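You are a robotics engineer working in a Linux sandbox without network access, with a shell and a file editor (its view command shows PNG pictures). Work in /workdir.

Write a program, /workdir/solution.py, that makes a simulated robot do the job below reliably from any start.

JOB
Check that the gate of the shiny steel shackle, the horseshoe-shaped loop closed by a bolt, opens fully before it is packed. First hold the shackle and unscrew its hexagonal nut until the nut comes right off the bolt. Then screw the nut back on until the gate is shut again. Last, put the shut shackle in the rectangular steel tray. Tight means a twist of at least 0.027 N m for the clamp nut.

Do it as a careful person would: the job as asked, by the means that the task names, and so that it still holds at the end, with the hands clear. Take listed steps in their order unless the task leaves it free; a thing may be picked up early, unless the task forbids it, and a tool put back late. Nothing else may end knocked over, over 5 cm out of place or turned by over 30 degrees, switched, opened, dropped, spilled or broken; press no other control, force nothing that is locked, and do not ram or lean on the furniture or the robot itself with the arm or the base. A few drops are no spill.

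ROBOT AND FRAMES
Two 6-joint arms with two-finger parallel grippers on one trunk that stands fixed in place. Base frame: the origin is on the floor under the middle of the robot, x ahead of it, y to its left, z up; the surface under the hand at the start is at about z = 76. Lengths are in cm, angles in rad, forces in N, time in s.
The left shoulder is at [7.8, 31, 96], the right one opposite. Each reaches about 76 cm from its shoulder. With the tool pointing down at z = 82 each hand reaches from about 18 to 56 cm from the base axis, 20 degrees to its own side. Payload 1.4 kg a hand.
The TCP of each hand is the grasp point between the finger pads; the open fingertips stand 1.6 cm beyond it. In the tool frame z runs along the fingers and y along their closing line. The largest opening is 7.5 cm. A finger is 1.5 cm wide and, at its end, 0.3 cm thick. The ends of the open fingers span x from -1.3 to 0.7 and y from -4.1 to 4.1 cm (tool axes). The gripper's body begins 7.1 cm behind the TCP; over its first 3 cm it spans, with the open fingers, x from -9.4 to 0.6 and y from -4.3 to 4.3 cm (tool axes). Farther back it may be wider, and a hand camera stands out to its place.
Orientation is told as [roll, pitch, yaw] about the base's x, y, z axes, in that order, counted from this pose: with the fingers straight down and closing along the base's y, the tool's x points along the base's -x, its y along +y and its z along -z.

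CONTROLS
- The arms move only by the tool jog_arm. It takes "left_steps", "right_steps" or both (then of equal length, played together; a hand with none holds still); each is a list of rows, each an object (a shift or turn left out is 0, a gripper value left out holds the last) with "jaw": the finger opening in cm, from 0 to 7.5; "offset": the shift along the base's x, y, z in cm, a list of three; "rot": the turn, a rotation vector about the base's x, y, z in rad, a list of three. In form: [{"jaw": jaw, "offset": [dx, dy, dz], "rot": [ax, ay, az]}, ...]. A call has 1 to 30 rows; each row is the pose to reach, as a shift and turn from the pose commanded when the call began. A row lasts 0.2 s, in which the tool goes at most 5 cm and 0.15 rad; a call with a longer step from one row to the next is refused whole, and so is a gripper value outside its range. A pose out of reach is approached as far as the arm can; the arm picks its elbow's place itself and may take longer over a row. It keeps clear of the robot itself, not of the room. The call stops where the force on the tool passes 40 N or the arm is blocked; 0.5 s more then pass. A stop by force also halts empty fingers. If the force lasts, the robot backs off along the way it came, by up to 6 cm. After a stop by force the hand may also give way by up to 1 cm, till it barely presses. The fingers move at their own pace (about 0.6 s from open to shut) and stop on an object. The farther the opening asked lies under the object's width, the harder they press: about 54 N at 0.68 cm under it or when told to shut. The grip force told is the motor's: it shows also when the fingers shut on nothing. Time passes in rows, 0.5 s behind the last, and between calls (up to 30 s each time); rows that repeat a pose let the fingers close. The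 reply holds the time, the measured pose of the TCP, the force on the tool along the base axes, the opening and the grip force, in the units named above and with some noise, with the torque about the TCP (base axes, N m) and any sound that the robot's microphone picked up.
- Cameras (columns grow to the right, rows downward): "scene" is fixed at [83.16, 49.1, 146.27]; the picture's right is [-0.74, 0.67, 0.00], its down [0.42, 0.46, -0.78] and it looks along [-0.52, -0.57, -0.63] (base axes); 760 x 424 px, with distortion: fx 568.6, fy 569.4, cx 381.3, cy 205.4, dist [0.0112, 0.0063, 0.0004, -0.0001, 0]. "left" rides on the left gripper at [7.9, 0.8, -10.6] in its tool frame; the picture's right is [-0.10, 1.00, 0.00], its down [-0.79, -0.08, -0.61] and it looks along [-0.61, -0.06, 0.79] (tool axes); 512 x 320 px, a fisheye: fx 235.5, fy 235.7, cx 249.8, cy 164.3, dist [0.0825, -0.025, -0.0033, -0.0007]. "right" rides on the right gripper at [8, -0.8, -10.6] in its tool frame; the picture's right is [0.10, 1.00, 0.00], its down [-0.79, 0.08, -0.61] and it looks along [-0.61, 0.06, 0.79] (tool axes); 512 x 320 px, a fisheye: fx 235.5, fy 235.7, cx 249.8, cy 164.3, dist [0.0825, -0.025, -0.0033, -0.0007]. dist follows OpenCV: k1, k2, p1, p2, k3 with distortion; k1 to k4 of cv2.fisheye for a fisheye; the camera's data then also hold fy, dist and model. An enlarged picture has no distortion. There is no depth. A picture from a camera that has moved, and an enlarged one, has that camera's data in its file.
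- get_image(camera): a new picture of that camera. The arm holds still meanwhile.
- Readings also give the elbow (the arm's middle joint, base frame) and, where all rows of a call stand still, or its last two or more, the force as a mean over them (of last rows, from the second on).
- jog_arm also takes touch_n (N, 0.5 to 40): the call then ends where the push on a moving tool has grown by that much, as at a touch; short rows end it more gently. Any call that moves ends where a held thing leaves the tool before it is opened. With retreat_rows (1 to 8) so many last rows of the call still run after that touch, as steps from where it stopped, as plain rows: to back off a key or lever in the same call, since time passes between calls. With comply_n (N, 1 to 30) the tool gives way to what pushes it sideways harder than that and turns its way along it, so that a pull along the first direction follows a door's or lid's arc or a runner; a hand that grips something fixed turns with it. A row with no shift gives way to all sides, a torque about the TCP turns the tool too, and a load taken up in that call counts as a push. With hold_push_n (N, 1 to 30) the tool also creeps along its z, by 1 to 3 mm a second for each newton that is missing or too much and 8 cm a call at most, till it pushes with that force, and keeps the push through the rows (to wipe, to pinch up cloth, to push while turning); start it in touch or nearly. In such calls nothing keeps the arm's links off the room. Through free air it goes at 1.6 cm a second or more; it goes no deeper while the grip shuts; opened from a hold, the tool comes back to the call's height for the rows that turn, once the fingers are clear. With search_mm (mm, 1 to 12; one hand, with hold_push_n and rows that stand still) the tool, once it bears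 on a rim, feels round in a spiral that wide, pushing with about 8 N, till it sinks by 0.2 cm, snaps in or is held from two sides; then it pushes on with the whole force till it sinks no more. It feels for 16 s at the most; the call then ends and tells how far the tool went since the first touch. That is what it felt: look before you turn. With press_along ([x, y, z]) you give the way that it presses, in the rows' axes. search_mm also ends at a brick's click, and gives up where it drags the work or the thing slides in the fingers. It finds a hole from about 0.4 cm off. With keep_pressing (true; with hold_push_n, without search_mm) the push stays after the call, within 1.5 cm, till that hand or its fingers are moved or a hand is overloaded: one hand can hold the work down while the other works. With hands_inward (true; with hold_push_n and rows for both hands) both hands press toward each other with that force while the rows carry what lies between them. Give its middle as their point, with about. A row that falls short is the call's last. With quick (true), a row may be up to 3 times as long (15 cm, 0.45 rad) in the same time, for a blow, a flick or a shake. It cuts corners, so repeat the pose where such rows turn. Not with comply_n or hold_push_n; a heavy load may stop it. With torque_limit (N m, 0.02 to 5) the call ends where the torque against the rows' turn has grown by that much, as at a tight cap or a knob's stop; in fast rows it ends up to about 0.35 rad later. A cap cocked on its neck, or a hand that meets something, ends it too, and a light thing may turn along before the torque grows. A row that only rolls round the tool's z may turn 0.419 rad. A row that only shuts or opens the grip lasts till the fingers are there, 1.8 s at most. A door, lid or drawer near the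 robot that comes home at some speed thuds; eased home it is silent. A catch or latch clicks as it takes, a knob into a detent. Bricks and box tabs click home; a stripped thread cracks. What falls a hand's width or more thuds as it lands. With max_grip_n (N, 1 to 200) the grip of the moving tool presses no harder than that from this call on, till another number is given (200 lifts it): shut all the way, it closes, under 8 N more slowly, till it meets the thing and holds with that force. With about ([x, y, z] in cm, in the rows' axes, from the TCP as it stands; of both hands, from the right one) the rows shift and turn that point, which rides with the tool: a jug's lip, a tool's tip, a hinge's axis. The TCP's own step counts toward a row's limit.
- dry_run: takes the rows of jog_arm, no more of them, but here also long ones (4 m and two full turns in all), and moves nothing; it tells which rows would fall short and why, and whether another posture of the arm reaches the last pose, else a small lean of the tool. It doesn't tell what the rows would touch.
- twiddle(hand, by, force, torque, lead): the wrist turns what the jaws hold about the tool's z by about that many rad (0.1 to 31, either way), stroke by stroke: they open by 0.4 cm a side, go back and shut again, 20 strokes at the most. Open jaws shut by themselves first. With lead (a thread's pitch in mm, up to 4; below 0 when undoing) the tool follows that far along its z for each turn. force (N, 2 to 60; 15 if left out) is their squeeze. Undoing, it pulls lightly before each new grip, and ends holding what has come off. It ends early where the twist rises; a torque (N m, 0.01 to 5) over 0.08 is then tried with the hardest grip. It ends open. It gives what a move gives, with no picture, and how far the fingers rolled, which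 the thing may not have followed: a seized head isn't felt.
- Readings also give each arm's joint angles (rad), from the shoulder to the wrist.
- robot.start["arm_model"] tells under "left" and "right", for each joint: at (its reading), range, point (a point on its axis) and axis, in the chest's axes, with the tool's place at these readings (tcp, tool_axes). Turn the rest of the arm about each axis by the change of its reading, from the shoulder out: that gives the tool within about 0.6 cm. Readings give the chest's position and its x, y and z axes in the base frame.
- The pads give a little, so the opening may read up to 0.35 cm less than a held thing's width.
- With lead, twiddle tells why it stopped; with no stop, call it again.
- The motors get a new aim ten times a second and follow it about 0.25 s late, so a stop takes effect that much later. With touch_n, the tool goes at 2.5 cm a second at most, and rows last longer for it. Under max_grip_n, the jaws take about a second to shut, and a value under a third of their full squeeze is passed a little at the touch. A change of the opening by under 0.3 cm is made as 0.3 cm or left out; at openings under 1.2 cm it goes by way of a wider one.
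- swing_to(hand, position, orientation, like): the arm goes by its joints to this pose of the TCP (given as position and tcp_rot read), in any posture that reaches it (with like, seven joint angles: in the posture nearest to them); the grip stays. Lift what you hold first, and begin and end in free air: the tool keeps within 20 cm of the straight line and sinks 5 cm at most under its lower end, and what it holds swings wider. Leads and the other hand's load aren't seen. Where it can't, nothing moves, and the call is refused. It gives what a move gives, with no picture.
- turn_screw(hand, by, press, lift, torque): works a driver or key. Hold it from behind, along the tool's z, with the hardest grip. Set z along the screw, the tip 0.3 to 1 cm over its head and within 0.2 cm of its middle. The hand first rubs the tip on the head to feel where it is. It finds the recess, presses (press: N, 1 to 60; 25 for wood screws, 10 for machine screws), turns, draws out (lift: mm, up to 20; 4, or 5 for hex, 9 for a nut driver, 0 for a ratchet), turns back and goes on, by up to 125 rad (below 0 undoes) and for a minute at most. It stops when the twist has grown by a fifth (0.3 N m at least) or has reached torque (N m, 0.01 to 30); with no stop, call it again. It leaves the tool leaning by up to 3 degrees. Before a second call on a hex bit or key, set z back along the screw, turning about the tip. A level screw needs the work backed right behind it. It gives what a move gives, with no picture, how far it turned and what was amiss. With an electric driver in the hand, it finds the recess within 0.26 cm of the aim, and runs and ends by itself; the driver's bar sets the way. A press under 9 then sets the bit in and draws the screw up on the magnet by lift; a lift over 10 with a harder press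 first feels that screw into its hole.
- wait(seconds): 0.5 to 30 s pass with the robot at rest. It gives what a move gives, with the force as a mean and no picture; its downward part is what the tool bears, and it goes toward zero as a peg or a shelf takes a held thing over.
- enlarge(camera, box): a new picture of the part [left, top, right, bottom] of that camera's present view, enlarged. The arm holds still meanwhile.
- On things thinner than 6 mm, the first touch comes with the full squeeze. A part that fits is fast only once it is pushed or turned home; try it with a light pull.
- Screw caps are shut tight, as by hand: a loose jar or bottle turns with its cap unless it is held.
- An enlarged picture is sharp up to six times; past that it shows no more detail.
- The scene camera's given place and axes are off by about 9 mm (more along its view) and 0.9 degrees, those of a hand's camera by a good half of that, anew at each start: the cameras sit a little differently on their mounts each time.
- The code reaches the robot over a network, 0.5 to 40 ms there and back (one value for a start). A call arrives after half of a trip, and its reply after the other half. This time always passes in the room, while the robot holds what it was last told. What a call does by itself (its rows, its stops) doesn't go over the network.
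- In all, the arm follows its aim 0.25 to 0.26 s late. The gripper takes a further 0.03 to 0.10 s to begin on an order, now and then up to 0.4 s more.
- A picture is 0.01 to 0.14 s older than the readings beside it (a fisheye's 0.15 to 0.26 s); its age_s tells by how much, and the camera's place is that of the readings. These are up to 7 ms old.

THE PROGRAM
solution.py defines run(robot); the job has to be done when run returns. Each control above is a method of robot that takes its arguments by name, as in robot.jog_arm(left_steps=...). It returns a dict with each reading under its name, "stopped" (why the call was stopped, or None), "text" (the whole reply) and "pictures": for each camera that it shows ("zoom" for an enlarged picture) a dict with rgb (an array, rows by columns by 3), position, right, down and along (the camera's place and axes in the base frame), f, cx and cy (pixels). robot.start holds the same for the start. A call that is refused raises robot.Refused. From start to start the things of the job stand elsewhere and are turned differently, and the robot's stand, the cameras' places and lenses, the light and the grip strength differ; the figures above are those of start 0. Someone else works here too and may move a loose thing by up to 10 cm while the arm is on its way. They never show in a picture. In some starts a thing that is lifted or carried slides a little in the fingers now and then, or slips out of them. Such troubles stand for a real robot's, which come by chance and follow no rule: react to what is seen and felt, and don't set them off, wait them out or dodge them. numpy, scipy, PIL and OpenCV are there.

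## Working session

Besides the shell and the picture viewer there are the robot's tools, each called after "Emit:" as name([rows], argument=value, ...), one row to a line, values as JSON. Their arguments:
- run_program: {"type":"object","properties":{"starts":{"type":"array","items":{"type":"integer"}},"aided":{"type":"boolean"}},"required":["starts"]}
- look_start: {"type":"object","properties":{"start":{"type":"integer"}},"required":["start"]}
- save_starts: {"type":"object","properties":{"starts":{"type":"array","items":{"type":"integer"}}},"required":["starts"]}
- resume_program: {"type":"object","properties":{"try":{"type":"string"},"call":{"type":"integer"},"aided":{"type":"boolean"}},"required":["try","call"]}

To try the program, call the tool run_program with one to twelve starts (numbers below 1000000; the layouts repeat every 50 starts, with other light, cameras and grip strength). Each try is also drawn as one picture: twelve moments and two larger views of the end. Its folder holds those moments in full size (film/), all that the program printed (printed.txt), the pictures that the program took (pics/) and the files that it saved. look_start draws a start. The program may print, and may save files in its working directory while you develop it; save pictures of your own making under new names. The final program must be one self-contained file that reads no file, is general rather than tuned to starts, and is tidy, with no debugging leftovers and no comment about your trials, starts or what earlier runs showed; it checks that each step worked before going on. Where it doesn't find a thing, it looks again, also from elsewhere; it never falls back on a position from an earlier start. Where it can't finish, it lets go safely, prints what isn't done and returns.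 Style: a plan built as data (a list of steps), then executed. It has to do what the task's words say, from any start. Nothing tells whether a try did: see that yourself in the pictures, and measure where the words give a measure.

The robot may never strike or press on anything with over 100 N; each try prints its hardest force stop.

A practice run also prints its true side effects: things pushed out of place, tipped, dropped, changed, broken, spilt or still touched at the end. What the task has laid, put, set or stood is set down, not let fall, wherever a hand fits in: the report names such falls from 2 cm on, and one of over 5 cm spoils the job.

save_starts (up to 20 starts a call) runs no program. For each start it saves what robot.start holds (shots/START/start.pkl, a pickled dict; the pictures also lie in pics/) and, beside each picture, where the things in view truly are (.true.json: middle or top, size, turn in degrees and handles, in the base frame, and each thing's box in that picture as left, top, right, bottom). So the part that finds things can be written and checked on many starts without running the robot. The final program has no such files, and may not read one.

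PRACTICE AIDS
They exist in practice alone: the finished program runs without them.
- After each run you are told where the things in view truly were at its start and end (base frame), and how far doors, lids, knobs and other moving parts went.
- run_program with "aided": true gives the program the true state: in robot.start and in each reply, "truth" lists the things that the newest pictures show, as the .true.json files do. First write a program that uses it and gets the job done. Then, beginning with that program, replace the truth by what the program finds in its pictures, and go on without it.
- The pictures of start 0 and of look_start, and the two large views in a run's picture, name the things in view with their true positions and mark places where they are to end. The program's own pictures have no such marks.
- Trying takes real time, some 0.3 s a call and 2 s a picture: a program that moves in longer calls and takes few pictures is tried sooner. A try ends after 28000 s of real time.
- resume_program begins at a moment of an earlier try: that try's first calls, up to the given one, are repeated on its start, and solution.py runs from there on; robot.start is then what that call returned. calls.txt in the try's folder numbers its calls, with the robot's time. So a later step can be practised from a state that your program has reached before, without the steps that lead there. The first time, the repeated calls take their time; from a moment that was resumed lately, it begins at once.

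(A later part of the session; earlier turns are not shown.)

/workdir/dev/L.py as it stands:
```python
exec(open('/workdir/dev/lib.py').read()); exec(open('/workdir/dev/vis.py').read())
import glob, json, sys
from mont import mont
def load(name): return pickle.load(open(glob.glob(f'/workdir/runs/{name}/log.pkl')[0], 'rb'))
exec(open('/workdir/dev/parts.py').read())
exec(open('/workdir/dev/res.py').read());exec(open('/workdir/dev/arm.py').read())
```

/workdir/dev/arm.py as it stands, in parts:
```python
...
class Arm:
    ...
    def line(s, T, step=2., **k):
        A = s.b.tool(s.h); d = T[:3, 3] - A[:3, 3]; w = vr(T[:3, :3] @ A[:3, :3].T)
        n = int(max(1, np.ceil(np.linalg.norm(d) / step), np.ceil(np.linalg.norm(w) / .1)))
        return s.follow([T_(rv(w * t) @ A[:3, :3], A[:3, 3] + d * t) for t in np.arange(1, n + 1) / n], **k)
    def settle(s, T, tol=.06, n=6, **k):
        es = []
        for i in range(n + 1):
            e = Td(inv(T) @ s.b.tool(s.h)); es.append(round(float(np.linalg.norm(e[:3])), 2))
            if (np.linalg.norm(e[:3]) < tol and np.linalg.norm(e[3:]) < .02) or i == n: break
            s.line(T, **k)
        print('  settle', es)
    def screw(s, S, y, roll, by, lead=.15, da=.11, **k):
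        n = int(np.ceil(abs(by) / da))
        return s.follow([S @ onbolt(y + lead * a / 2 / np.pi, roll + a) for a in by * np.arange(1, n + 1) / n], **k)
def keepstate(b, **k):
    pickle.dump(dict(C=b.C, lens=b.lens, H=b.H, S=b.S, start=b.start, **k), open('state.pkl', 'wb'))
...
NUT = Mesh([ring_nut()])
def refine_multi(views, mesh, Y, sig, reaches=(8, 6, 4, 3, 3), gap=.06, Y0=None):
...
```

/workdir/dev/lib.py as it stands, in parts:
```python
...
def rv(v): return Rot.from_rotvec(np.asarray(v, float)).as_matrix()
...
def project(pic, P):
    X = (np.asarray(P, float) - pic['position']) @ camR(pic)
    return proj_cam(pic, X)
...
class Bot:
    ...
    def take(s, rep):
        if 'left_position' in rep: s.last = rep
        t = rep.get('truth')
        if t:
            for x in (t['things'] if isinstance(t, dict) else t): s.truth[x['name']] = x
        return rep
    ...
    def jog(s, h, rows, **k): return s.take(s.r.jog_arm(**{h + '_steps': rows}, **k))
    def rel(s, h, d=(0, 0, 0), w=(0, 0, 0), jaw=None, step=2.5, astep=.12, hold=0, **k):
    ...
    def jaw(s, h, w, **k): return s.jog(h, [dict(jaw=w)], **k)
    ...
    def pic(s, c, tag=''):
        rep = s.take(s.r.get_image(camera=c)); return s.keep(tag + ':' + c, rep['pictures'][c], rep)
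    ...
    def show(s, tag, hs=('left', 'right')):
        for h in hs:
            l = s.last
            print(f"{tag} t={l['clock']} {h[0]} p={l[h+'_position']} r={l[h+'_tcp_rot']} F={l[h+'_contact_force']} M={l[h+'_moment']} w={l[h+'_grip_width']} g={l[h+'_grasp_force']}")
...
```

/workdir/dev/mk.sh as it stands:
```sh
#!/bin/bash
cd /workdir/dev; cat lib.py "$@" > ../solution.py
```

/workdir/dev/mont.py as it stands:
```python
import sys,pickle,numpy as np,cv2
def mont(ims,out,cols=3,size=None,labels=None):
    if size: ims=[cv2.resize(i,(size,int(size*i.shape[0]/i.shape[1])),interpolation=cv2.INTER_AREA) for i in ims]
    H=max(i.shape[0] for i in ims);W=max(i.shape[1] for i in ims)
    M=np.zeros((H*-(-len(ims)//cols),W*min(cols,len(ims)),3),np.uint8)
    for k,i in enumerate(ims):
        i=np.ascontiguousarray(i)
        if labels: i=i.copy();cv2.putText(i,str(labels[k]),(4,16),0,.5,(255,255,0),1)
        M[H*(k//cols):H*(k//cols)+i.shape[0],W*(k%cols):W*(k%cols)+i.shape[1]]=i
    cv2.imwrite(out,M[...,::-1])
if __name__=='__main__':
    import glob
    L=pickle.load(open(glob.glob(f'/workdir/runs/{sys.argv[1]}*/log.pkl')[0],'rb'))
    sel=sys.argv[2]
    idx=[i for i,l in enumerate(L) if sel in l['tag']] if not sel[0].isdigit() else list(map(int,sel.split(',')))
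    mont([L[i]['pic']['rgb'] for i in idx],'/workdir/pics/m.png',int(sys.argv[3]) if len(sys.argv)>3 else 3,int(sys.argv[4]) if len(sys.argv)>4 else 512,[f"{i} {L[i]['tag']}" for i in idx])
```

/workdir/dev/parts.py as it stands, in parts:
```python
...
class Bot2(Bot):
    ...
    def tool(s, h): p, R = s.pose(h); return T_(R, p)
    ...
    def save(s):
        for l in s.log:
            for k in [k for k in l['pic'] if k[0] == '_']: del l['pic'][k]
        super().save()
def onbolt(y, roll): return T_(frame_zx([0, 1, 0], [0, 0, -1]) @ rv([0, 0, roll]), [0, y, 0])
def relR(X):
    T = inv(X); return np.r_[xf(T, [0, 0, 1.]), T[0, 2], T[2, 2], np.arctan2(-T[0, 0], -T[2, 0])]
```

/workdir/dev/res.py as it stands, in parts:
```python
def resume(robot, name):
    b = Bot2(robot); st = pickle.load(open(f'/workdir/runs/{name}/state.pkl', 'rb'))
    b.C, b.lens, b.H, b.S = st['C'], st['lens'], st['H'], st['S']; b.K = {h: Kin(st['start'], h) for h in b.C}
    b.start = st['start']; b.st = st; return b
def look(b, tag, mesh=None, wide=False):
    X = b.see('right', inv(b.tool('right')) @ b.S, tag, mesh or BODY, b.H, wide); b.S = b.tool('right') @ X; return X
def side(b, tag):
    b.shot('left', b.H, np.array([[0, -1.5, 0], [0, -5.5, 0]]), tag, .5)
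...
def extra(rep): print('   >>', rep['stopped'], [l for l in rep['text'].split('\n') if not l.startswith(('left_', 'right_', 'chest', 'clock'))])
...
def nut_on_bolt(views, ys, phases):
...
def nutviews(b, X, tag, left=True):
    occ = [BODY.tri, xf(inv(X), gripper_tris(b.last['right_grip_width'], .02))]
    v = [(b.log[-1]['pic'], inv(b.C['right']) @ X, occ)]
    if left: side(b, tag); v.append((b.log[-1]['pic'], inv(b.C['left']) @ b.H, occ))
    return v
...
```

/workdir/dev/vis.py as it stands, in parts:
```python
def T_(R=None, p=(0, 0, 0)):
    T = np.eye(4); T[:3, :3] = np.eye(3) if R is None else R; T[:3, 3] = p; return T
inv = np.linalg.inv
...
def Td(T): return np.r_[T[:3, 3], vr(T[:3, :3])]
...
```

Emit:
resume_program(try="014_start1", call=432, aided=true)

```text
start 1: the program ran to its end; ended at 643 s after 112 calls; force stops 0; side effects: gate clamp is still touched; picture: runs/015_start1/film.png
truly, at the start (base frame, cm): gate clamp middle [57.1, 9.6, 77.4], turned 0.0 degrees; steel tray middle [41.8, -7.4, 78.0], turned -66.0 degrees; clamp nut middle [53.8, 7.5, 77.6], turned 0.0 degrees; rusty plate middle [46.9, -37.3, 76.1], turned -135.0 degrees; scrap plate middle [53.3, -30.9, 76.1], turned -135.0 degrees; angle iron middle [59.4, -25.3, 77.7], turned 126.0 degrees; stone chip middle [63.0, -23.3, 76.8], turned -104.0 degrees; stone chip middle [64.6, -19.9, 76.7], turned -78.0 degrees
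truly, at the end (base frame, cm): gate clamp middle [50.9, 1.5, 94.2], turned -26.0 degrees; steel tray middle [41.8, -7.4, 78.0], turned -66.0 degrees; clamp nut middle [46.9, 1.3, 94.2], turned -75.0 degrees; stone chip middle [75.5, -10.7, 76.4], turned 155.0 degrees; angle iron middle [59.4, -25.3, 77.7], turned 126.0 degrees; scrap plate middle [53.3, -30.9, 76.1], turned -135.0 degrees; stone chip middle [87.2, 7.1, 76.3], turned 24.0 degrees; rusty plate middle [46.9, -37.3, 76.1], turned -135.0 degrees; sheet offcut middle [88.7, 10.6, 76.1], turned -135.0 degrees; stone chip middle [89.7, 6.2, 76.4], turned -77.0 degrees
's z of: [0.349, -3.665]"]
  settle [0.34, 0.22, 0.17, 0.14]
see in right 0.66 pose [ 0.014 -2.976  0.127  0.002  0.    -1.   ] d [ 0.002  0.06   0.017  0.002 -0.002 -0.001]
  settle [0.17, 0.16, 0.16, 0.05]
see in right 0.66 pose [ 0.042 -2.877  0.113 -0.     0.    -1.003] d [ 0.005 -0.023 -0.134 -0.001  0.002 -0.004]
NUT in [-3.03   0.36   0.704]
turn t=549.1 r p=[45.65, 0.4, 96.21] r=[1.117, 0.208, -0.737] F=[-0.9, 0.0, 4.1] M=[-0.1, 0.03, -0.11] w=1.56 g=26.1
   >> None ["right joints allow a turn about the tool's z of: [0.349, -3.665]"]
  settle [0.48, 0.19, 0.2, 0.17]
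see in right 0.66 pose [-0.084 -2.849 -0.246 -0.001 -0.005 -1.001] d [ 0.036 -0.027  0.087  0.001 -0.001 -0.001]
  settle [0.26, 0.1, 0.1, 0.06]
see in right 0.65 pose [ 0.021 -2.888 -0.019  0.002  0.001 -0.997] d [-0.009  0.024 -0.035  0.001  0.     0.001]
NUT in [-2.98   0.32   0.684]
turn t=572.5 r p=[45.64, 0.55, 96.27] r=[1.117, 0.204, -0.728] F=[-2.6, -1.9, 2.8] M=[-0.08, -0.01, 0.0] w=1.56 g=30.8
   >> None ["right joints allow a turn about the tool's z of: [0.349, -3.665]"]
  settle [0.23, 0.1, 0.1, 0.06]
see in right 0.67 pose [-0.117 -2.875 -0.092  0.01   0.002 -0.992] d [ 0.109  0.037  0.041 -0.003 -0.003  0.01 ]
NUT in [-2.95   0.36   0.684]
turn t=592.6 r p=[45.67, 0.52, 96.21] r=[1.112, 0.213, -0.723] F=[-1.4, -0.6, 3.7] M=[-0.03, -0.01, -0.07] w=1.56 g=26.0
   >> None ["right joints allow a turn about the tool's z of: [0.349, -3.665]"]
  settle [0.25, 0.21, 0.06]
see in right 0.66 pose [ 0.187 -2.93  -0.011  0.003 -0.001 -0.993] d [-0.148  0.026  0.048  0.001 -0.009 -0.003]
  settle [0.19, 0.11, 0.12, 0.07]
see in right 0.66 pose [-0.061 -2.888 -0.037  0.001 -0.001 -0.998] d [ 0.018  0.005 -0.006  0.     0.001 -0.001]
NUT in [-2.88   0.36   0.674]
turn t=615.4 r p=[45.7, 0.42, 96.24] r=[1.109, 0.195, -0.729] F=[-0.1, 0.3, 1.3] M=[-0.06, -0.02, -0.09] w=1.56 g=31.3
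   >> None ["right joints allow a turn about the tool's z of: [0.349, -3.665]"]
  settle [0.27, 0.16, 0.17, 0.1]
see in right 0.69 pose [-0.022 -2.851  0.085 -0.002  0.    -0.999] d [ 0.055 -0.083 -0.166 -0.003 -0.001 -0.002]
NUT in [-2.79   0.36   0.626]
turn t=633.8 r p=[45.65, 0.46, 96.23] r=[1.112, 0.199, -0.728] F=[-0.3, -0.5, 3.9] M=[-0.06, 0.04, 0.0] w=1.56 g=31.6
   >> None ["right joints allow a turn about the tool's z of: [0.349, -3.665]"]
  settle [0.19, 0.07]
see in right 0.67 pose [-0.019 -2.894 -0.019  0.001 -0.001 -0.994] d [-0.022  0.033  0.093  0.003 -0.003  0.001]
NUT in [-2.7    0.36   0.666]
```

```bash
cd /workdir; grep -v '^see\|settle' runs/015_start1/printed.txt | cut -c1-260; tail -1 runs/015_start1/calls.txt
```

```text
NUT in [-3.45   0.32   0.695]
turn t=437.8 r p=[45.7, 0.3, 96.48] r=[1.13, 0.216, -0.73] F=[1.5, -0.9, 3.0] M=[-0.11, 0.07, 0.01] w=1.56 g=26.0
   >> None ["right joints allow a turn about the tool's z of: [0.349, -3.665]"]
NUT in [-3.39   0.36   0.722]
turn t=461.1 r p=[45.5, 0.28, 96.53] r=[1.117, 0.218, -0.715] F=[2.7, 1.3, 2.2] M=[-0.04, 0.06, 0.03] w=1.56 g=30.9
   >> None ["right joints allow a turn about the tool's z of: [0.349, -3.665]"]
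NUT in [-3.3    0.36   0.667]
turn t=483.1 r p=[45.57, 0.3, 96.5] r=[1.112, 0.211, -0.731] F=[-1.0, 0.1, 3.9] M=[-0.13, 0.1, 0.01] w=1.56 g=31.4
   >> None ["right joints allow a turn about the tool's z of: [0.349, -3.665]"]
NUT in [-3.18   0.36   0.688]
turn t=504.4 r p=[45.64, 0.41, 96.37] r=[1.108, 0.213, -0.728] F=[-2.4, -1.6, 1.9] M=[-0.02, -0.06, 0.01] w=1.56 g=26.2
   >> None ["right joints allow a turn about the tool's z of: [0.349, -3.665]"]
NUT in [-3.12  0.36  0.7 ]
turn t=525.4 r p=[45.64, 0.54, 96.23] r=[1.113, 0.211, -0.726] F=[-1.5, 0.0, 1.4] M=[-0.02, -0.14, -0.07] w=1.56 g=25.9
   >> None ["right joints allow a turn about the tool's z of: [0.349, -3.665]"]
NUT in [-3.03   0.36   0.704]
turn t=549.1 r p=[45.65, 0.4, 96.21] r=[1.117, 0.208, -0.737] F=[-0.9, 0.0, 4.1] M=[-0.1, 0.03, -0.11] w=1.56 g=26.1
   >> None ["right joints allow a turn about the tool's z of: [0.349, -3.665]"]
NUT in [-2.98   0.32   0.684]
turn t=572.5 r p=[45.64, 0.55, 96.27] r=[1.117, 0.204, -0.728] F=[-2.6, -1.9, 2.8] M=[-0.08, -0.01, 0.0] w=1.56 g=30.8
   >> None ["right joints allow a turn about the tool's z of: [0.349, -3.665]"]
NUT in [-2.95   0.36   0.684]
turn t=592.6 r p=[45.67, 0.52, 96.21] r=[1.112, 0.213, -0.723] F=[-1.4, -0.6, 3.7] M=[-0.03, -0.01, -0.07] w=1.56 g=26.0
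   >> None ["right joints allow a turn about the tool's z of: [0.349, -3.665]"]
NUT in [-2.88   0.36   0.674]
turn t=615.4 r p=[45.7, 0.42, 96.24] r=[1.109, 0.195, -0.729] F=[-0.1, 0.3, 1.3] M=[-0.06, -0.02, -0.09] w=1.56 g=31.3
   >> None ["right joints allow a turn about the tool's z of: [0.349, -3.665]"]
NUT in [-2.79   0.36   0.626]
turn t=633.8 r p=[45.65, 0.46, 96.23] r=[1.112, 0.199, -0.728] F=[-0.3, -0.5, 3.9] M=[-0.06, 0.04, 0.0] w=1.56 g=31.6
   >> None ["right joints allow a turn about the tool's z of: [0.349, -3.665]"]
NUT in [-2.7    0.36   0.666]
544 642.8 s jog_arm
```

```bash
cd /workdir/dev; cat > e13.py <<'E'
def run(robot):
    b = resume(robot, '015_start1'); a = Arm(b, 'right'); a.cmd, a.bias = b.st['cmd'], b.st['bias']; ny = b.st['ny']; ph = -1.; y = -3.87
    def nut(tag, ny, X=None):
        X = look(b, tag) if X is None else X; r = nut_on_bolt(nutviews(b, X, tag, False), ny + np.arange(-.3, .4, .01), np.arange(0, 1.047, .02))
        print('NUT', tag, r); return r[0]
    try:
        for k in range(4):
            b.jaw('right', 0, max_grip_n=30); L0 = b.tool('left')
            rep = a.screw(b.S, y, ph, np.pi, free=False, torque_limit=.06); b.show('turn'); extra(rep)
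            r = relR(inv(b.tool('right')) @ b.S)[5]; z = b.S[:3, 1]
            print('ROLL', r, 'Mz', z @ b.last['right_moment'], 'left', Td(inv(b.H) @ inv(L0) @ b.tool('left') @ b.H))
            b.jaw('right', 2.7); a.screw(b.S, y, r, ph - r, 0)
            for it in range(3):
                a.settle(b.S @ onbolt(y, ph), .08, 3); X = look(b, 'in'); e = relR(X)
                if np.abs(e[:3] - [0, y + 1, 0]).max() < .12: break
            ny = nut('in', ny, X); side(b, 'end')
        keepstate(b, cmd=a.cmd, bias=a.bias, ny=ny); b.rel('right')
    finally:
        b.save()
E
./mk.sh vis.py parts.py res.py arm.py e13.py
```

```text
(no output)
```

Emit:
resume_program(try="015_start1", call=544, aided=true)

```text
start 1: the program ran to its end; ended at 691 s after 49 calls; force stops 0; side effects: gate clamp is still touched; picture: runs/016_start1/film.png
truly, at the start (base frame, cm): gate clamp middle [57.1, 9.6, 77.4], turned 0.0 degrees; steel tray middle [41.8, -7.4, 78.0], turned -66.0 degrees; clamp nut middle [53.8, 7.5, 77.6], turned 0.0 degrees; rusty plate middle [46.9, -37.3, 76.1], turned -135.0 degrees; scrap plate middle [53.3, -30.9, 76.1], turned -135.0 degrees; angle iron middle [59.4, -25.3, 77.7], turned 126.0 degrees; stone chip middle [63.0, -23.3, 76.8], turned -104.0 degrees; stone chip middle [64.6, -19.9, 76.7], turned -78.0 degrees
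truly, at the end (base frame, cm): gate clamp middle [50.6, 1.8, 93.7], turned -26.0 degrees; steel tray middle [41.8, -7.4, 78.0], turned -66.0 degrees; clamp nut middle [46.6, 1.6, 93.8], turned 95.0 degrees; stone chip middle [75.5, -10.7, 76.4], turned 155.0 degrees; angle iron middle [59.4, -25.3, 77.7], turned 126.0 degrees; scrap plate middle [53.3, -30.9, 76.1], turned -135.0 degrees; stone chip middle [87.2, 7.1, 76.3], turned 24.0 degrees; sheet offcut middle [88.7, 10.6, 76.1], turned -135.0 degrees; rusty plate middle [46.9, -37.3, 76.1], turned -135.0 degrees; stone chip middle [89.7, 6.2, 76.4], turned -77.0 degrees
 -0.064  0.003  0.     0.002]
  settle [0.23, 0.1, 0.09, 0.25]
see in right 0.7 pose [-0.084 -2.89  -0.198 -0.004 -0.006 -1.006] d [ 0.075 -0.018 -0.064 -0.002  0.008 -0.002]
  settle [0.21, 0.15, 0.21, 0.13]
see in right 0.7 pose [ 0.012 -2.861  0.038  0.001  0.002 -0.996] d [-0.033 -0.003  0.105  0.003 -0.003  0.002]
NUT in [-2.61   0.54   0.644]
  STOP stopped in row 3 (right hand): the torque grew by the amount asked; the commanded pose is now the measured one
turn t=675.6 l p=[52.3, 2.3, 94.07] r=[-0.703, -0.506, -0.159] F=[-2.7, 0.7, -0.5] M=[-0.09, -0.04, 0.04] w=5.62 g=52.4
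turn t=675.6 r p=[45.48, 0.69, 95.84] r=[-1.107, -0.262, 2.37] F=[-1.1, -1.1, -0.3] M=[0.1, -0.09, -0.03] w=1.56 g=31.5
   >> stopped in row 3 (right hand): the torque grew by the amount asked; the commanded pose is now the measured one ["right joints allow a turn about the tool's z of: [3.491, -0.524]", 'stopped in row 3 (right hand): the torque grew by the amount asked; the commanded pose is now the measured one']
ROLL -0.9308270673599048 Mz 0.0019224802723814595 left [-0.195  0.082 -0.022  0.002  0.009  0.007]
  settle [0.09, 0.12, 0.1, 0.12]
see in right 0.7 pose [ 0.042 -2.876 -0.117  0.002 -0.005 -1.01 ] d [-0.024  0.    -0.002  0.001  0.013  0.003]
NUT in [-2.61   0.48   0.665]
  STOP stopped in row 3 (right hand): the torque grew by the amount asked; the commanded pose is now the measured one
turn t=681.9 l p=[52.25, 2.39, 93.97] r=[-0.698, -0.503, -0.16] F=[-0.5, -1.0, -1.2] M=[-0.07, -0.02, 0.03] w=5.62 g=53.1
turn t=681.9 r p=[45.44, 0.77, 95.73] r=[-1.089, -0.312, 2.344] F=[1.9, 1.0, 0.2] M=[0.08, 0.02, -0.06] w=1.56 g=31.2
   >> stopped in row 3 (right hand): the torque grew by the amount asked; the commanded pose is now the measured one ["right joints allow a turn about the tool's z of: [3.491, -0.698]", 'stopped in row 3 (right hand): the torque grew by the amount asked; the commanded pose is now the measured one']
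ROLL -0.888203198748787 Mz 0.08336083895150019 left [-0.08   0.064 -0.012  0.003  0.003  0.003]
  settle [0.14, 0.18, 0.22, 0.21]
see in right 0.72 pose [ 0.466 -2.971  0.249  0.006 -0.003 -1.004] d [-0.406  0.125 -0.036  0.004  0.003  0.005]
  settle [0.53, 0.41, 0.03]
see in right 0.69 pose [-0.007 -2.864  0.155  0.004  0.004 -1.002] d [-0.006 -0.024 -0.133 -0.003  0.007  0.005]
  settle [0.15, 0.09, 0.15, 0.2]
see in right 0.7 pose [-0.087 -2.843  0.194 -0.002  0.007 -0.995] d [ 0.247 -0.051 -0.047 -0.002 -0.006 -0.007]
NUT in [-2.62   0.48   0.658]
```

```bash
cd /workdir; grep -v '^see\|settle' runs/016_start1/printed.txt | cut -c1-420; tail -1 runs/016_start1/calls.txt
```

```text
turn t=654.4 l p=[52.48, 2.08, 94.37] r=[-0.716, -0.52, -0.155] F=[0.2, 0.5, -2.5] M=[-0.04, 0.03, -0.03] w=5.62 g=52.7
turn t=654.4 r p=[45.59, 0.5, 96.24] r=[1.115, 0.192, -0.719] F=[-4.5, -3.5, 0.8] M=[0.03, -0.13, 0.03] w=1.56 g=26.3
   >> None ["right joints allow a turn about the tool's z of: [0.349, -3.665]"]
ROLL 2.1291187784778445 Mz -0.09052074297258343 left [-0.007  0.05   0.03   0.    -0.    -0.001]
NUT in [-2.62   0.34   0.583]
  STOP stopped in row 3 (right hand): the torque grew by the amount asked; the commanded pose is now the measured one
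turn t=666.7 l p=[52.44, 2.15, 94.29] r=[-0.71, -0.516, -0.157] F=[0.4, 0.2, -0.7] M=[-0.09, 0.01, 0.03] w=5.62 g=52.7
turn t=666.7 r p=[45.63, 0.63, 96.0] r=[-1.073, -0.403, 2.288] F=[1.2, -0.1, 0.5] M=[0.03, -0.03, -0.07] w=1.56 g=30.8
   >> stopped in row 3 (right hand): the torque grew by the amount asked; the commanded pose is now the measured one ["right joints allow a turn about the tool's z of: [3.316, -0.698]", 'stopped in row 3 (right hand): the torque grew by the amount asked; the commanded pose is now the measured one']
ROLL -0.7651190304526254 Mz 0.025053122573595172 left [-0.09   0.114  0.01   0.004  0.004  0.004]
NUT in [-2.61   0.54   0.644]
  STOP stopped in row 3 (right hand): the torque grew by the amount asked; the commanded pose is now the measured one
turn t=675.6 l p=[52.3, 2.3, 94.07] r=[-0.703, -0.506, -0.159] F=[-2.7, 0.7, -0.5] M=[-0.09, -0.04, 0.04] w=5.62 g=52.4
turn t=675.6 r p=[45.48, 0.69, 95.84] r=[-1.107, -0.262, 2.37] F=[-1.1, -1.1, -0.3] M=[0.1, -0.09, -0.03] w=1.56 g=31.5
   >> stopped in row 3 (right hand): the torque grew by the amount asked; the commanded pose is now the measured one ["right joints allow a turn about the tool's z of: [3.491, -0.524]", 'stopped in row 3 (right hand): the torque grew by the amount asked; the commanded pose is now the measured one']
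ROLL -0.9308270673599048 Mz 0.0019224802723814595 left [-0.195  0.082 -0.022  0.002  0.009  0.007]
NUT in [-2.61   0.48   0.665]
  STOP stopped in row 3 (right hand): the torque grew by the amount asked; the commanded pose is now the measured one
turn t=681.9 l p=[52.25, 2.39, 93.97] r=[-0.698, -0.503, -0.16] F=[-0.5, -1.0, -1.2] M=[-0.07, -0.02, 0.03] w=5.62 g=53.1
turn t=681.9 r p=[45.44, 0.77, 95.73] r=[-1.089, -0.312, 2.344] F=[1.9, 1.0, 0.2] M=[0.08, 0.02, -0.06] w=1.56 g=31.2
   >> stopped in row 3 (right hand): the torque grew by the amount asked; the commanded pose is now the measured one ["right joints allow a turn about the tool's z of: [3.491, -0.698]", 'stopped in row 3 (right hand): the torque grew by the amount asked; the commanded pose is now the measured one']
ROLL -0.888203198748787 Mz 0.08336083895150019 left [-0.08   0.064 -0.012  0.003  0.003  0.003]
NUT in [-2.62   0.48   0.658]
593 690.7 s jog_arm
```

```bash
cd /workdir/dev; cat > e14.py <<'E'
def run(robot):
    b = resume(robot, '016_start1'); a = Arm(b, 'right'); a.cmd, a.bias = b.st['cmd'], b.st['bias']; ny = b.st['ny']; ph = -1.; y = -3.87
    def nut(tag, ny=-2.62, X=None):
        S = b.S; X = look(b, tag) if X is None else X; v = nutviews(b, X, tag, False); r = nut_on_bolt(v, ny + np.arange(-.2, .3, .01), np.arange(0, 1.047, .02))
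        Y, sc = refine_multi(v, NUT, T_(rv([0, r[1], 0]), [0, r[0], 0]), (.02, .1, .02, .003, .2, .003), (4, 3, 3))
        print('NUT', tag, r, Td(Y)[[1, 4]], 'roll', round(relR(X)[5], 3), 'Mz', round(b.S[:3, 1] @ b.last['right_moment'], 3), 'Ml', round(b.S[:3, 1] @ b.last['left_moment'], 3)); return S
    try:
        for it in range(3):
            a.settle(b.S @ onbolt(y, ph), .06, 3); X = look(b, 'in'); e = relR(X)
            if np.abs(e[:3] - [0, y + 1, 0]).max() < .1: break
        nut('open'); b.jaw('right', 0, max_grip_n=60); nut('grip'); S = b.S
        for r in [-.95, -.9, -.85, -.8, -.7, -.6, -.5, -.4, -.2, 0, .3, .6]:
            rep = a.line(S @ onbolt(y, r), free=False, hold=2); extra(rep); nut(f'r{r}')
        b.jaw('right', 2.7); nut('open')
    finally:
        b.save()
E
./mk.sh vis.py parts.py res.py arm.py e14.py
```

```text
(no output)
```

Emit:
resume_program(try="016_start1", call=593, aided=true)

```text
start 1: the program ran to its end; ended at 714 s after 33 calls; force stops 0; side effects: gate clamp is still touched; picture: runs/017_start1/film.png
truly, at the start (base frame, cm): gate clamp middle [57.1, 9.6, 77.4], turned 0.0 degrees; steel tray middle [41.8, -7.4, 78.0], turned -66.0 degrees; clamp nut middle [53.8, 7.5, 77.6], turned 0.0 degrees; rusty plate middle [46.9, -37.3, 76.1], turned -135.0 degrees; scrap plate middle [53.3, -30.9, 76.1], turned -135.0 degrees; angle iron middle [59.4, -25.3, 77.7], turned 126.0 degrees; stone chip middle [63.0, -23.3, 76.8], turned -104.0 degrees; stone chip middle [64.6, -19.9, 76.7], turned -78.0 degrees
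truly, at the end (base frame, cm): gate clamp middle [49.9, 3.3, 93.6], turned -45.0 degrees; steel tray middle [41.8, -7.4, 78.0], turned -66.0 degrees; clamp nut middle [46.4, 4.2, 95.2], turned 26.0 degrees; stone chip middle [70.9, -15.0, 76.3], turned -170.0 degrees; stone chip middle [75.5, -10.7, 76.4], turned 155.0 degrees; angle iron middle [59.4, -25.3, 77.7], turned 126.0 degrees; stone chip middle [76.4, -17.7, 76.2], turned -117.0 degrees; scrap plate middle [53.3, -30.9, 76.1], turned -135.0 degrees; stone chip middle [87.2, 7.1, 76.3], turned 24.0 degrees; sheet offcut middle [88.7, 10.6, 76.1], turned -135.0 degrees; stone chip middle [89.7, 6.2, 76.4], turned -77.0 degrees; rusty plate middle [46.9, -37.3, 76.1], turned -135.0 degrees; green wire end middle [82.3, -21.2, 76.1], turned -135.0 degrees
2  0.04   0.092  0.     0.032  0.001]
NUT r-0.8 [-2.62   0.58   0.583] [-2.617  0.571] roll -0.904 Mz -0.395 Ml 0.205
   >> None ["right joints allow a turn about the tool's z of: [3.316, -0.873]"]
see r-0.7 right 0.73 pose [-0.048 -2.864  0.036 -0.004  0.006 -0.893] d [-0.01   0.101  0.374  0.002  0.083  0.001]
NUT r-0.7 [-2.62   0.58   0.585] [-2.614  0.573] roll -0.893 Mz -0.347 Ml 0.219
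   >> None ["right joints allow a turn about the tool's z of: [3.142, -0.873]"]
see r-0.6 right 0.76 pose [-0.022 -2.883  0.016 -0.009  0.01  -0.853] d [-0.093  0.024  0.247 -0.001  0.055 -0.002]
NUT r-0.6 [-2.61   0.58   0.561] [-2.616  0.572] roll -0.853 Mz -0.348 Ml 0.171
   >> None ["right joints allow a turn about the tool's z of: [2.967, -1.047]"]
see r-0.5 right 0.78 pose [ 0.026 -2.865 -0.028 -0.009  0.008 -0.757] d [-0.092 -0.027 -0.094 -0.001  0.005  0.001]
NUT r-0.5 [-2.6    0.58   0.598] [-2.61  0.57] roll -0.757 Mz -0.438 Ml 0.34
   >> None ["right joints allow a turn about the tool's z of: [2.967, -1.047]"]
see r-0.4 right 0.77 pose [ 0.035 -2.855 -0.036 -0.012  0.016 -0.729] d [-0.057 -0.023  0.289 -0.002  0.064  0.001]
NUT r-0.4 [-2.6    0.58   0.626] [-2.607  0.57 ] roll -0.729 Mz -0.529 Ml 0.344
   >> None ["right joints allow a turn about the tool's z of: [2.793, -1.396]"]
see r-0.2 right 0.77 pose [ 0.047 -2.835 -0.053 -0.015  0.027 -0.679] d [-0.105 -0.063  0.564 -0.003  0.138  0.   ]
NUT r-0.2 [-2.62   0.56   0.623] [-2.61   0.572] roll -0.679 Mz -0.556 Ml 0.393
   >> None ["right joints allow a turn about the tool's z of: [2.618, -1.571]"]
see r0 right 0.23 pose [ 1.102 -2.644  0.353  0.005  0.052 -0.467] d [-1.254 -0.318  0.345 -0.011 -0.01   0.022]
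NUT r0 [-2.59   0.     0.333] [-2.563  0.05 ] roll -0.467 Mz -0.42 Ml 0.294
   >> None ["right joints allow a turn about the tool's z of: [2.269, -1.745]"]
see r0.3 right 0.22 pose [ 1.384 -1.374 -0.387  0.059 -0.04  -0.334] d [-1.159 -1.35   0.447  0.077  0.041  0.08 ]
NUT r0.3 [-2.77   0.64   0.165] [-2.758  0.639] roll -0.334 Mz -1.791 Ml 1.746
   >> None ["right joints allow a turn about the tool's z of: [1.92, -2.094]"]
see r0.6 right 0.17 pose [ 1.092 -0.519  0.17   0.051 -0.074 -0.015] d [-0.264 -0.513 -0.312  0.041 -0.034  0.007]
NUT r0.6 [-2.75  0.9   0.17] [-2.691  0.943] roll -0.015 Mz -2.03 Ml 2.201
see open right 0.27 pose [ 2.604 -1.664  0.041  0.042 -0.07   0.063] d [ 0.838  0.245 -0.989 -0.044  0.112 -0.078]
NUT open [-2.53   0.1    0.317] [-2.563  0.109] roll 0.063 Mz -0.097 Ml 0.038
```

```bash
cd /workdir; grep -v '^see\|settle' runs/017_start1/printed.txt | cut -c1-220; tail -1 runs/017_start1/calls.txt
```

```text
NUT open [-2.6    0.48   0.651] [-2.611  0.477] roll -1.004 Mz 0.019 Ml -0.101
NUT grip [-2.62   0.5    0.621] [-2.623  0.48 ] roll -1.008 Mz 0.007 Ml -0.028
   >> None ["right joints allow a turn about the tool's z of: [3.491, -0.524]"]
NUT r-0.95 [-2.62   0.54   0.648] [-2.618  0.524] roll -0.965 Mz -0.118 Ml 0.041
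   >> None ["right joints allow a turn about the tool's z of: [3.491, -0.698]"]
NUT r-0.9 [-2.63   0.58   0.651] [-2.618  0.571] roll -0.92 Mz -0.186 Ml 0.103
   >> None ["right joints allow a turn about the tool's z of: [3.316, -0.698]"]
NUT r-0.85 [-2.63  0.58  0.63] [-2.62  0.57] roll -0.912 Mz -0.268 Ml 0.177
   >> None ["right joints allow a turn about the tool's z of: [3.316, -0.698]"]
NUT r-0.8 [-2.62   0.58   0.583] [-2.617  0.571] roll -0.904 Mz -0.395 Ml 0.205
   >> None ["right joints allow a turn about the tool's z of: [3.316, -0.873]"]
NUT r-0.7 [-2.62   0.58   0.585] [-2.614  0.573] roll -0.893 Mz -0.347 Ml 0.219
   >> None ["right joints allow a turn about the tool's z of: [3.142, -0.873]"]
NUT r-0.6 [-2.61   0.58   0.561] [-2.616  0.572] roll -0.853 Mz -0.348 Ml 0.171
   >> None ["right joints allow a turn about the tool's z of: [2.967, -1.047]"]
NUT r-0.5 [-2.6    0.58   0.598] [-2.61  0.57] roll -0.757 Mz -0.438 Ml 0.34
   >> None ["right joints allow a turn about the tool's z of: [2.967, -1.047]"]
NUT r-0.4 [-2.6    0.58   0.626] [-2.607  0.57 ] roll -0.729 Mz -0.529 Ml 0.344
   >> None ["right joints allow a turn about the tool's z of: [2.793, -1.396]"]
NUT r-0.2 [-2.62   0.56   0.623] [-2.61   0.572] roll -0.679 Mz -0.556 Ml 0.393
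   >> None ["right joints allow a turn about the tool's z of: [2.618, -1.571]"]
NUT r0 [-2.59   0.     0.333] [-2.563  0.05 ] roll -0.467 Mz -0.42 Ml 0.294
   >> None ["right joints allow a turn about the tool's z of: [2.269, -1.745]"]
NUT r0.3 [-2.77   0.64   0.165] [-2.758  0.639] roll -0.334 Mz -1.791 Ml 1.746
   >> None ["right joints allow a turn about the tool's z of: [1.92, -2.094]"]
NUT r0.6 [-2.75  0.9   0.17] [-2.691  0.943] roll -0.015 Mz -2.03 Ml 2.201
NUT open [-2.53   0.1    0.317] [-2.563  0.109] roll 0.063 Mz -0.097 Ml 0.038
626 713.5 s enlarge
```

```bash
cd /workdir/dev; cat > e15.py <<'E'
def run(robot):
    b = resume(robot, '015_start1'); a = Arm(b, 'right'); a.cmd, a.bias = b.st['cmd'], b.st['bias']; ny = b.st['ny']; ph = -1.; y = -3.87
    def nut(tag, ny=-2.62, X=None):
        S = b.S; X = look(b, tag) if X is None else X; v = nutviews(b, X, tag, False); r = nut_on_bolt(v, ny + np.arange(-.2, .3, .01), np.arange(0, 1.047, .02))
        Y, sc = refine_multi(v, NUT, T_(rv([0, r[1], 0]), [0, r[0], 0]), (.02, .1, .02, .003, .2, .003), (4, 3, 3))
        print('NUT', tag, Td(Y)[[1, 4]], 'roll', round(relR(X)[5], 3), 'Mz', round(b.S[:3, 1] @ b.last['right_moment'], 3), 'Ml', round(b.S[:3, 1] @ b.last['left_moment'], 3)); return relR(X)[5]
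    def centre():
        for it in range(4):
            a.settle(b.S @ onbolt(y, ph), .06, 3); X = look(b, 'in'); e = relR(X)
            if np.abs(e[:3] - [0, y + 1, 0]).max() < .08: break
    def turn(by, n, lim):
        z = b.tool('right')[:3, 2]
        rep = b.jog('right', [dict(rot=(z * by * (i + 1) / n).tolist()) for i in range(n)], torque_limit=lim); print('  turn', by, lim, (rep['stopped'] or '')[:20]); nut('t'); return rep['stopped']
    try:
        b.jaw('right', 0, max_grip_n=30); a.screw(b.S, y, ph, 2.6, free=False); b.jaw('right', 2.7); a.screw(b.S, y, ph + 2.6, -2.6, 0); centre()
        nut('open'); keepstate(b, cmd=a.cmd, bias=a.bias, ny=ny); b.pic('scene'); b.jaw('right', 0, max_grip_n=30); r = nut('grip')
        for lim in (.02, .02, .02, .03, .03, .04, .05, .07, .1, .15):
            rep = a.screw(b.S, y, r, .3, da=.02, free=False, torque_limit=lim); print('  turn', lim, (rep['stopped'] or '')[:20]); r = nut('t')
        b.jaw('right', 2.7); nut('open'); b.take(robot.wait(seconds=5)); nut('wait'); b.jaw('right', 0); r = nut('grip')
        for lim in (.02, .02, .03, .03, .04, .05, .07):
            rep = a.screw(b.S, y, r, -.2, da=.02, free=False, torque_limit=lim); print('  back', lim, (rep['stopped'] or '')[:20]); r = nut('t')
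    finally:
        b.save()
E
./mk.sh vis.py parts.py res.py arm.py e15.py
```

```text
(no output)
```

Emit:
resume_program(try="015_start1", call=544, aided=true)

```text
start 1: the program ran to its end; ended at 718 s after 55 calls; force stops 0; side effects: gate clamp is still touched; gate clamp/cap is still touched; picture: runs/018_start1/film.png
truly, at the start (base frame, cm): gate clamp middle [57.1, 9.6, 77.4], turned 0.0 degrees; steel tray middle [41.8, -7.4, 78.0], turned -66.0 degrees; clamp nut middle [53.8, 7.5, 77.6], turned 0.0 degrees; rusty plate middle [46.9, -37.3, 76.1], turned -135.0 degrees; scrap plate middle [53.3, -30.9, 76.1], turned -135.0 degrees; angle iron middle [59.4, -25.3, 77.7], turned 126.0 degrees; stone chip middle [63.0, -23.3, 76.8], turned -104.0 degrees; stone chip middle [64.6, -19.9, 76.7], turned -78.0 degrees
truly, at the end (base frame, cm): gate clamp middle [49.5, 1.7, 93.3], turned -27.0 degrees; steel tray middle [41.8, -7.4, 78.0], turned -66.0 degrees; clamp nut middle [45.6, 1.6, 93.5], turned 133.0 degrees; stone chip middle [75.5, -10.7, 76.4], turned 155.0 degrees; angle iron middle [59.4, -25.3, 77.7], turned 126.0 degrees; scrap plate middle [53.3, -30.9, 76.1], turned -135.0 degrees; stone chip middle [87.2, 7.1, 76.3], turned 24.0 degrees; rusty plate middle [46.9, -37.3, 76.1], turned -135.0 degrees; sheet offcut middle [88.7, 10.6, 76.1], turned -135.0 degrees; stone chip middle [89.7, 6.2, 76.4], turned -77.0 degrees
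2 Ml -0.048
  STOP stopped in row 5 (right hand): the torque grew by the amount asked; the commanded pose is now the measured one
  turn 0.15 stopped in row 5 (ri
see t right 0.83 pose [ 0.01  -2.779 -0.062 -0.004  0.003 -0.142] d [-0.327 -0.021  0.026 -0.002  0.031  0.009]
NUT t [-2.619  0.551] roll -0.142 Mz 0.012 Ml -0.13
see open right 0.81 pose [ 0.022 -2.784 -0.063 -0.003  0.002 -0.141] d [-0.021  0.014 -0.018 -0.    -0.     0.001]
NUT open [-2.635  0.547] roll -0.141 Mz -0.023 Ml -0.081
see wait right 0.82 pose [ 0.071 -2.81  -0.027 -0.002  0.002 -0.141] d [-0.038  0.019 -0.026  0.002  0.002  0.001]
NUT wait [-2.638  0.548] roll -0.141 Mz -0.001 Ml -0.011
see grip right 0.82 pose [ 0.008 -2.816 -0.061 -0.003  0.    -0.138] d [ 0.013  0.011 -0.001 -0.    -0.003  0.   ]
NUT grip [-2.624  0.556] roll -0.138 Mz -0.06 Ml 0.002
  STOP stopped in row 6 (right hand): the torque grew by the amount asked; the commanded pose is now the measured one
  back 0.02 stopped in row 6 (ri
see t right 0.82 pose [ 0.017 -2.824 -0.062 -0.001 -0.    -0.228] d [-0.158  0.103  0.054  0.005 -0.     0.003]
NUT t [-2.623  0.47 ] roll -0.228 Mz -0.045 Ml -0.004
  STOP stopped in row 3 (right hand): the torque grew by the amount asked; the commanded pose is now the measured one
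  back 0.02 stopped in row 3 (ri
see t right 0.82 pose [ 0.02  -2.822 -0.058 -0.001 -0.001 -0.268] d [-0.072  0.061 -0.008  0.004  0.    -0.001]
NUT t [-2.626  0.43 ] roll -0.268 Mz -0.021 Ml -0.025
  STOP stopped in row 3 (right hand): the torque grew by the amount asked; the commanded pose is now the measured one
  back 0.03 stopped in row 3 (ri
see t right 0.81 pose [ 0.022 -2.817 -0.053  0.    -0.002 -0.296] d [-0.013  0.016 -0.032  0.001  0.003 -0.003]
NUT t [-2.625  0.404] roll -0.296 Mz -0.078 Ml 0.012
  back 0.03 
see t right 0.79 pose [ 0.03  -2.827 -0.05   0.003 -0.01  -0.477] d [-0.036  0.147  0.029  0.008 -0.008  0.005]
NUT t [-2.635  0.224] roll -0.477 Mz 0.06 Ml 0.016
  back 0.04 
see t right 0.75 pose [ 0.041 -2.836 -0.044 -0.002 -0.011 -0.67 ] d [ 0.001  0.066 -0.054  0.005  0.006 -0.001]
NUT t [-2.626  0.012] roll -0.67 Mz 0.085 Ml -0.093
  back 0.05 
see t right 0.75 pose [ 0.051 -2.854 -0.044 -0.    -0.003 -0.861] d [ 0.005  0.021 -0.042  0.003  0.002  0.002]
NUT t [-2.631  0.881] roll -0.861 Mz 0.035 Ml -0.077
  back 0.07 
see t right 0.73 pose [ 0.056 -2.854 -0.035  0.001  0.    -1.048] d [ 0.013 -0.048 -0.056  0.001  0.001  0.001]
NUT t [-2.641  0.702] roll -1.048 Mz 0.087 Ml -0.056
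```

```bash
cd /workdir; grep -v '^see\|settle\|STOP' runs/018_start1/printed.txt | cut -c1-220; grep get_image runs/018_start1/calls.txt | tail -1
```

```text
NUT open [-2.631  0.816] roll -0.998 Mz -0.028 Ml 0.041
NUT grip [-2.646  0.823] roll -0.994 Mz -0.063 Ml 0.004
  turn 0.02 
NUT t [-2.628  0.048] roll -0.7 Mz -0.062 Ml 0.006
  turn 0.02 
NUT t [-2.621  0.354] roll -0.411 Mz -0.078 Ml 0.049
  turn 0.02 stopped in row 13 (r
NUT t [-2.629  0.556] roll -0.196 Mz -0.004 Ml -0.019
  turn 0.03 stopped in row 3 (ri
NUT t [-2.633  0.552] roll -0.188 Mz -0.002 Ml -0.093
  turn 0.03 stopped in row 3 (ri
NUT t [-2.63   0.554] roll -0.184 Mz -0.052 Ml -0.046
  turn 0.04 stopped in row 3 (ri
NUT t [-2.626  0.559] roll -0.181 Mz -0.085 Ml -0.006
  turn 0.05 stopped in row 3 (ri
NUT t [-2.629  0.555] roll -0.179 Mz -0.076 Ml -0.06
  turn 0.07 stopped in row 3 (ri
NUT t [-2.625  0.557] roll -0.172 Mz -0.061 Ml -0.054
  turn 0.1 stopped in row 3 (ri
NUT t [-2.624  0.558] roll -0.167 Mz -0.012 Ml -0.048
  turn 0.15 stopped in row 5 (ri
NUT t [-2.619  0.551] roll -0.142 Mz 0.012 Ml -0.13
NUT open [-2.635  0.547] roll -0.141 Mz -0.023 Ml -0.081
NUT wait [-2.638  0.548] roll -0.141 Mz -0.001 Ml -0.011
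NUT grip [-2.624  0.556] roll -0.138 Mz -0.06 Ml 0.002
  back 0.02 stopped in row 6 (ri
NUT t [-2.623  0.47 ] roll -0.228 Mz -0.045 Ml -0.004
  back 0.02 stopped in row 3 (ri
NUT t [-2.626  0.43 ] roll -0.268 Mz -0.021 Ml -0.025
  back 0.03 stopped in row 3 (ri
NUT t [-2.625  0.404] roll -0.296 Mz -0.078 Ml 0.012
  back 0.03 
NUT t [-2.635  0.224] roll -0.477 Mz 0.06 Ml 0.016
  back 0.04 
NUT t [-2.626  0.012] roll -0.67 Mz 0.085 Ml -0.093
  back 0.05 
NUT t [-2.631  0.881] roll -0.861 Mz 0.035 Ml -0.077
  back 0.07 
NUT t [-2.641  0.702] roll -1.048 Mz 0.087 Ml -0.056
557 660.0 s get_image
```

```bash
cd /workdir/dev; cat > t3.py <<'E'
from L import *
for i in range(20):
    s=pickle.load(open(f'../shots/{i}/start.pkl','rb'));t={x['name']:x for x in json.load(open(f'../shots/{i}/pics/000_scene.true.json'))['things']}
    g=lambda n:(t[n]['centre'][:2],t[n]['yaw']) if n in t else None
    print(i,np.round(s['left_position']).astype(int),np.round(s['right_position']).astype(int),np.round(s['left_tcp_rot'],1),g('gate clamp'),g('steel tray'),np.round(s['pictures']['scene']['position']).astype(int),s['chest position'])
print(s['arm_model']['left']['range'],s['arm_model']['left']['point'])
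E
python3 t3.py; nproc
```

```text
0 [27 44 99] [ 29 -17  99] [0. 0. 0.] ([53.5, 6.1], 0.0) ([36.2, -14.1], 22.0) [ 83  49 146] [-0.01, 0.01, 96.0]
1 [30 14 99] [ 31 -14  99] [ 0.  0. -0.] ([57.1, 9.6], 0.0) ([41.8, -7.4], -66.0) [ 96 -38 132] [-0.01, -0.0, 95.98]
2 [28 43 99] [ 33 -22  99] [0. 0. 0.] ([57.1, 2.6], 0.0) ([40.0, -14.9], -113.0) [ 51  50 166] [-0.0, -0.02, 95.99]
3 [28 43 99] [ 29 -16  99] [0. 0. 0.] ([60.6, 6.1], 0.0) ([38.4, -21.3], -126.0) [ 81  43 157] [-0.01, 0.01, 96.01]
4 [ 25  10 101] [ 30 -14  99] [-0.  0.  0.] ([53.5, 6.1], 0.0) ([33.9, -15.8], -177.0) [100 -56 177] [0.01, 0.0, 95.99]
5 [24 49 99] [26 -8 99] [0. 0. 0.] ([57.1, 16.7], 0.0) ([42.9, -3.1], -39.0) [104  79 163] [-0.01, -0.02, 96.0]
6 [ 29  16 101] [26 -8 99] [-0.  0. -0.] ([60.6, 13.2], 0.0) ([39.7, -10.5], -2.0) [108 -20 136] [-0.01, 0.0, 96.0]
7 [ 27  45 102] [ 30 -16  99] [ 0. -0.  0.] ([53.5, 6.1], 0.0) ([35.4, -13.1], -84.0) [106  12 137] [0.01, 0.01, 95.99]
8 [ 25  47 101] [26 -8 99] [0. 0. 0.] ([60.6, 13.2], 0.0) ([41.8, -6.2], 89.0) [ 89  58 143] [-0.01, -0.01, 96.0]
9 [29 42 99] [ 30 -16  99] [0. 0. 0.] ([57.1, 2.6], 0.0) ([40.0, -19.7], 138.0) [102  12 146] [-0.0, -0.0, 96.02]
10 [26 46 99] [ 30 -14 101] [0. 0. 0.] ([57.1, 9.6], 0.0) ([43.5, -12.2], 54.0) [106  30 188] [0.0, 0.0, 95.99]
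11 [ 29  16 102] [ 31 -13  99] [-0.  0.  0.] ([64.1, 9.7], 0.0) ([45.6, -8.8], 107.0) [141   9 156] [-0.02, 0.01, 95.98]
12 [30 14 99] [ 31 -11  99] [-0. -0. -0.] ([57.1, 9.6], 0.0) ([41.8, -8.7], 115.0) [105  17 133] [0.0, 0.01, 96.0]
13 [28 43 99] [ 28 -18 103] [0. 0. 0.] ([53.5, 6.1], 0.0) ([33.8, -17.7], -101.0) [118  55 164] [-0.01, 0.01, 95.98]
14 [27 45 99] [ 31 -13  99] [0. 0. 0.] ([57.1, 9.6], 0.0) ([34.4, -14.9], -156.0) [ 78 -51 141] [0.0, 0.01, 96.0]
15 [26 47 99] [ 31 -13  99] [0. 0. 0.] ([53.5, 13.2], 0.0) ([36.2, -9.9], -133.0) [ 98  28 136] [0.01, 0.0, 96.02]
16 [24 31 87] [ 25 -31  88] [ 0.2 -0.6 -0.3] ([50.0, 9.6], 0.0) ([25.6, -12.0], 58.0) [ 93  77 152] [-0.06, 0.05, 95.99]
17 [33 22 99] [ 26  -7 102] [ 0. -0.  0.] ([53.5, 13.2], 0.0) ([39.7, -5.2], -128.0) [ 98  17 135] [-0.02, -0.0, 95.98]
18 [31 12 99] [ 28 -17 102] [ 0. -0.  0.] ([53.5, 6.1], 0.0) ([35.7, -13.5], -148.0) [ 78 -41 148] [0.01, -0.01, 96.01]
19 [26 47 99] [ 30 -14  99] [0. 0. 0.] ([57.1, 9.6], 0.0) ([41.6, -6.6], -68.0) [ 89  22 157] [0.0, 0.0, 96.0]
[[-2.58309, 3.01942], [-1.53589, 2.05949], [0.0, 0.0], [0.03491, 3.05433], [-1.53589, 1.53589], [0.03491, 3.10669], [-2.05949, 2.05949]] [[6.0, 30.0, -4.09], [7.64, 31.14, 0.0], [7.64, 31.14, 0.0], [9.42, 32.38, 26.31], [30.12, 46.77, 27.08], [33.39, 49.04, 19.69], [30.15, 46.81, 16.15]]
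2
```

Emit:
save_starts(starts=[50,51,52,53,54,55,56,57,58,59,60,61,62,63,64,65,66,67,68,69])

```text
shots/50: start.pkl, pics/000_scene.true.json, pics/000_right.true.json, pics/000_left.true.json
shots/51: start.pkl, pics/000_scene.true.json, pics/000_right.true.json, pics/000_left.true.json
shots/52: start.pkl, pics/000_scene.true.json, pics/000_right.true.json, pics/000_left.true.json
shots/53: start.pkl, pics/000_scene.true.json, pics/000_right.true.json, pics/000_left.true.json
shots/54: start.pkl, pics/000_scene.true.json, pics/000_right.true.json, pics/000_left.true.json
shots/55: start.pkl, pics/000_scene.true.json, pics/000_right.true.json, pics/000_left.true.json
shots/56: start.pkl, pics/000_scene.true.json, pics/000_right.true.json, pics/000_left.true.json
shots/57: start.pkl, pics/000_scene.true.json, pics/000_right.true.json, pics/000_left.true.json
shots/58: start.pkl, pics/000_scene.true.json, pics/000_right.true.json, pics/000_left.true.json
shots/59: start.pkl, pics/000_scene.true.json, pics/000_right.true.json, pics/000_left.true.json
shots/60: start.pkl, pics/000_scene.true.json, pics/000_right.true.json, pics/000_left.true.json
shots/61: start.pkl, pics/000_scene.true.json, pics/000_right.true.json, pics/000_left.true.json
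shots/62: start.pkl, pics/000_scene.true.json, pics/000_right.true.json, pics/000_left.true.json
shots/63: start.pkl, pics/000_scene.true.json, pics/000_right.true.json, pics/000_left.true.json
shots/64: start.pkl, pics/000_scene.true.json, pics/000_right.true.json, pics/000_left.true.json
shots/65: start.pkl, pics/000_scene.true.json, pics/000_right.true.json, pics/000_left.true.json
shots/66: start.pkl, pics/000_scene.true.json, pics/000_right.true.json, pics/000_left.true.json
shots/67: start.pkl, pics/000_scene.true.json, pics/000_right.true.json, pics/000_left.true.json
shots/68: start.pkl, pics/000_scene.true.json, pics/000_right.true.json, pics/000_left.true.json
shots/69: start.pkl, pics/000_scene.true.json, pics/000_right.true.json, pics/000_left.true.json
```

```bash
cd /workdir/dev; sed -i 's/range(20)/range(50,70)/' t3.py; python3 t3.py | head -8; cat > t4.py <<'E'
from L import *
ims=[]
for i in list(range(0,20,2))+list(range(51,70,2)):
    s=pickle.load(open(f'../shots/{i}/start.pkl','rb'));pic=s['pictures']['scene']
    X,Y=np.meshgrid(np.arange(10,80,.2),np.arange(30,-40,-.2));uv=project(pic,np.dstack([X,Y,X*0+79]))
    ims.append(cv2.remap(pic['rgb'],uv[...,0].astype('f4'),uv[...,1].astype('f4'),cv2.INTER_CUBIC))
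mont(ims,'../pics/m.png',5,350,list(range(0,20,2))+list(range(51,70,2)))
E
python3 t4.py
```

```text
50 [27 44 99] [ 33 -22  99] [0. 0. 0.] ([53.5, 6.1], 0.0) ([36.2, -14.1], 22.0) [133  19 158] [-0.01, -0.0, 96.0]
51 [ 24  12 103] [ 30 -15  99] [ 0.  0. -0.] ([57.1, 9.6], 0.0) ([41.8, -7.4], -66.0) [106   0 134] [-0.0, 0.0, 96.0]
52 [31 11 99] [ 30 -14  99] [-0.  0. -0.] ([57.1, 2.6], 0.0) ([40.0, -14.9], -113.0) [109 -12 132] [0.0, -0.01, 96.0]
53 [ 28  43 102] [ 33 -21  99] [0. 0. 0.] ([60.6, 6.1], 0.0) ([38.4, -21.3], -126.0) [109   1 140] [-0.0, -0.0, 96.0]
54 [28 44 99] [ 30 -16  99] [0. 0. 0.] ([53.5, 6.1], 0.0) ([33.9, -15.8], -177.0) [ 86  24 160] [0.01, -0.0, 96.0]
55 [32 23 99] [ 26  -9 103] [ 0. -0. -0.] ([57.1, 16.7], 0.0) ([42.9, -3.1], -39.0) [104  19 132] [-0.0, 0.0, 96.0]
56 [26 47 99] [ 31 -12  99] [0. 0. 0.] ([60.6, 13.2], 0.0) ([39.7, -10.5], -2.0) [ 41  66 161] [0.01, 0.0, 96.0]
57 [27 45 99] [ 30 -14  99] [ 0. -0.  0.] ([53.5, 6.1], 0.0) ([35.4, -13.1], -84.0) [117  59 161] [-0.01, -0.0, 96.0]
```

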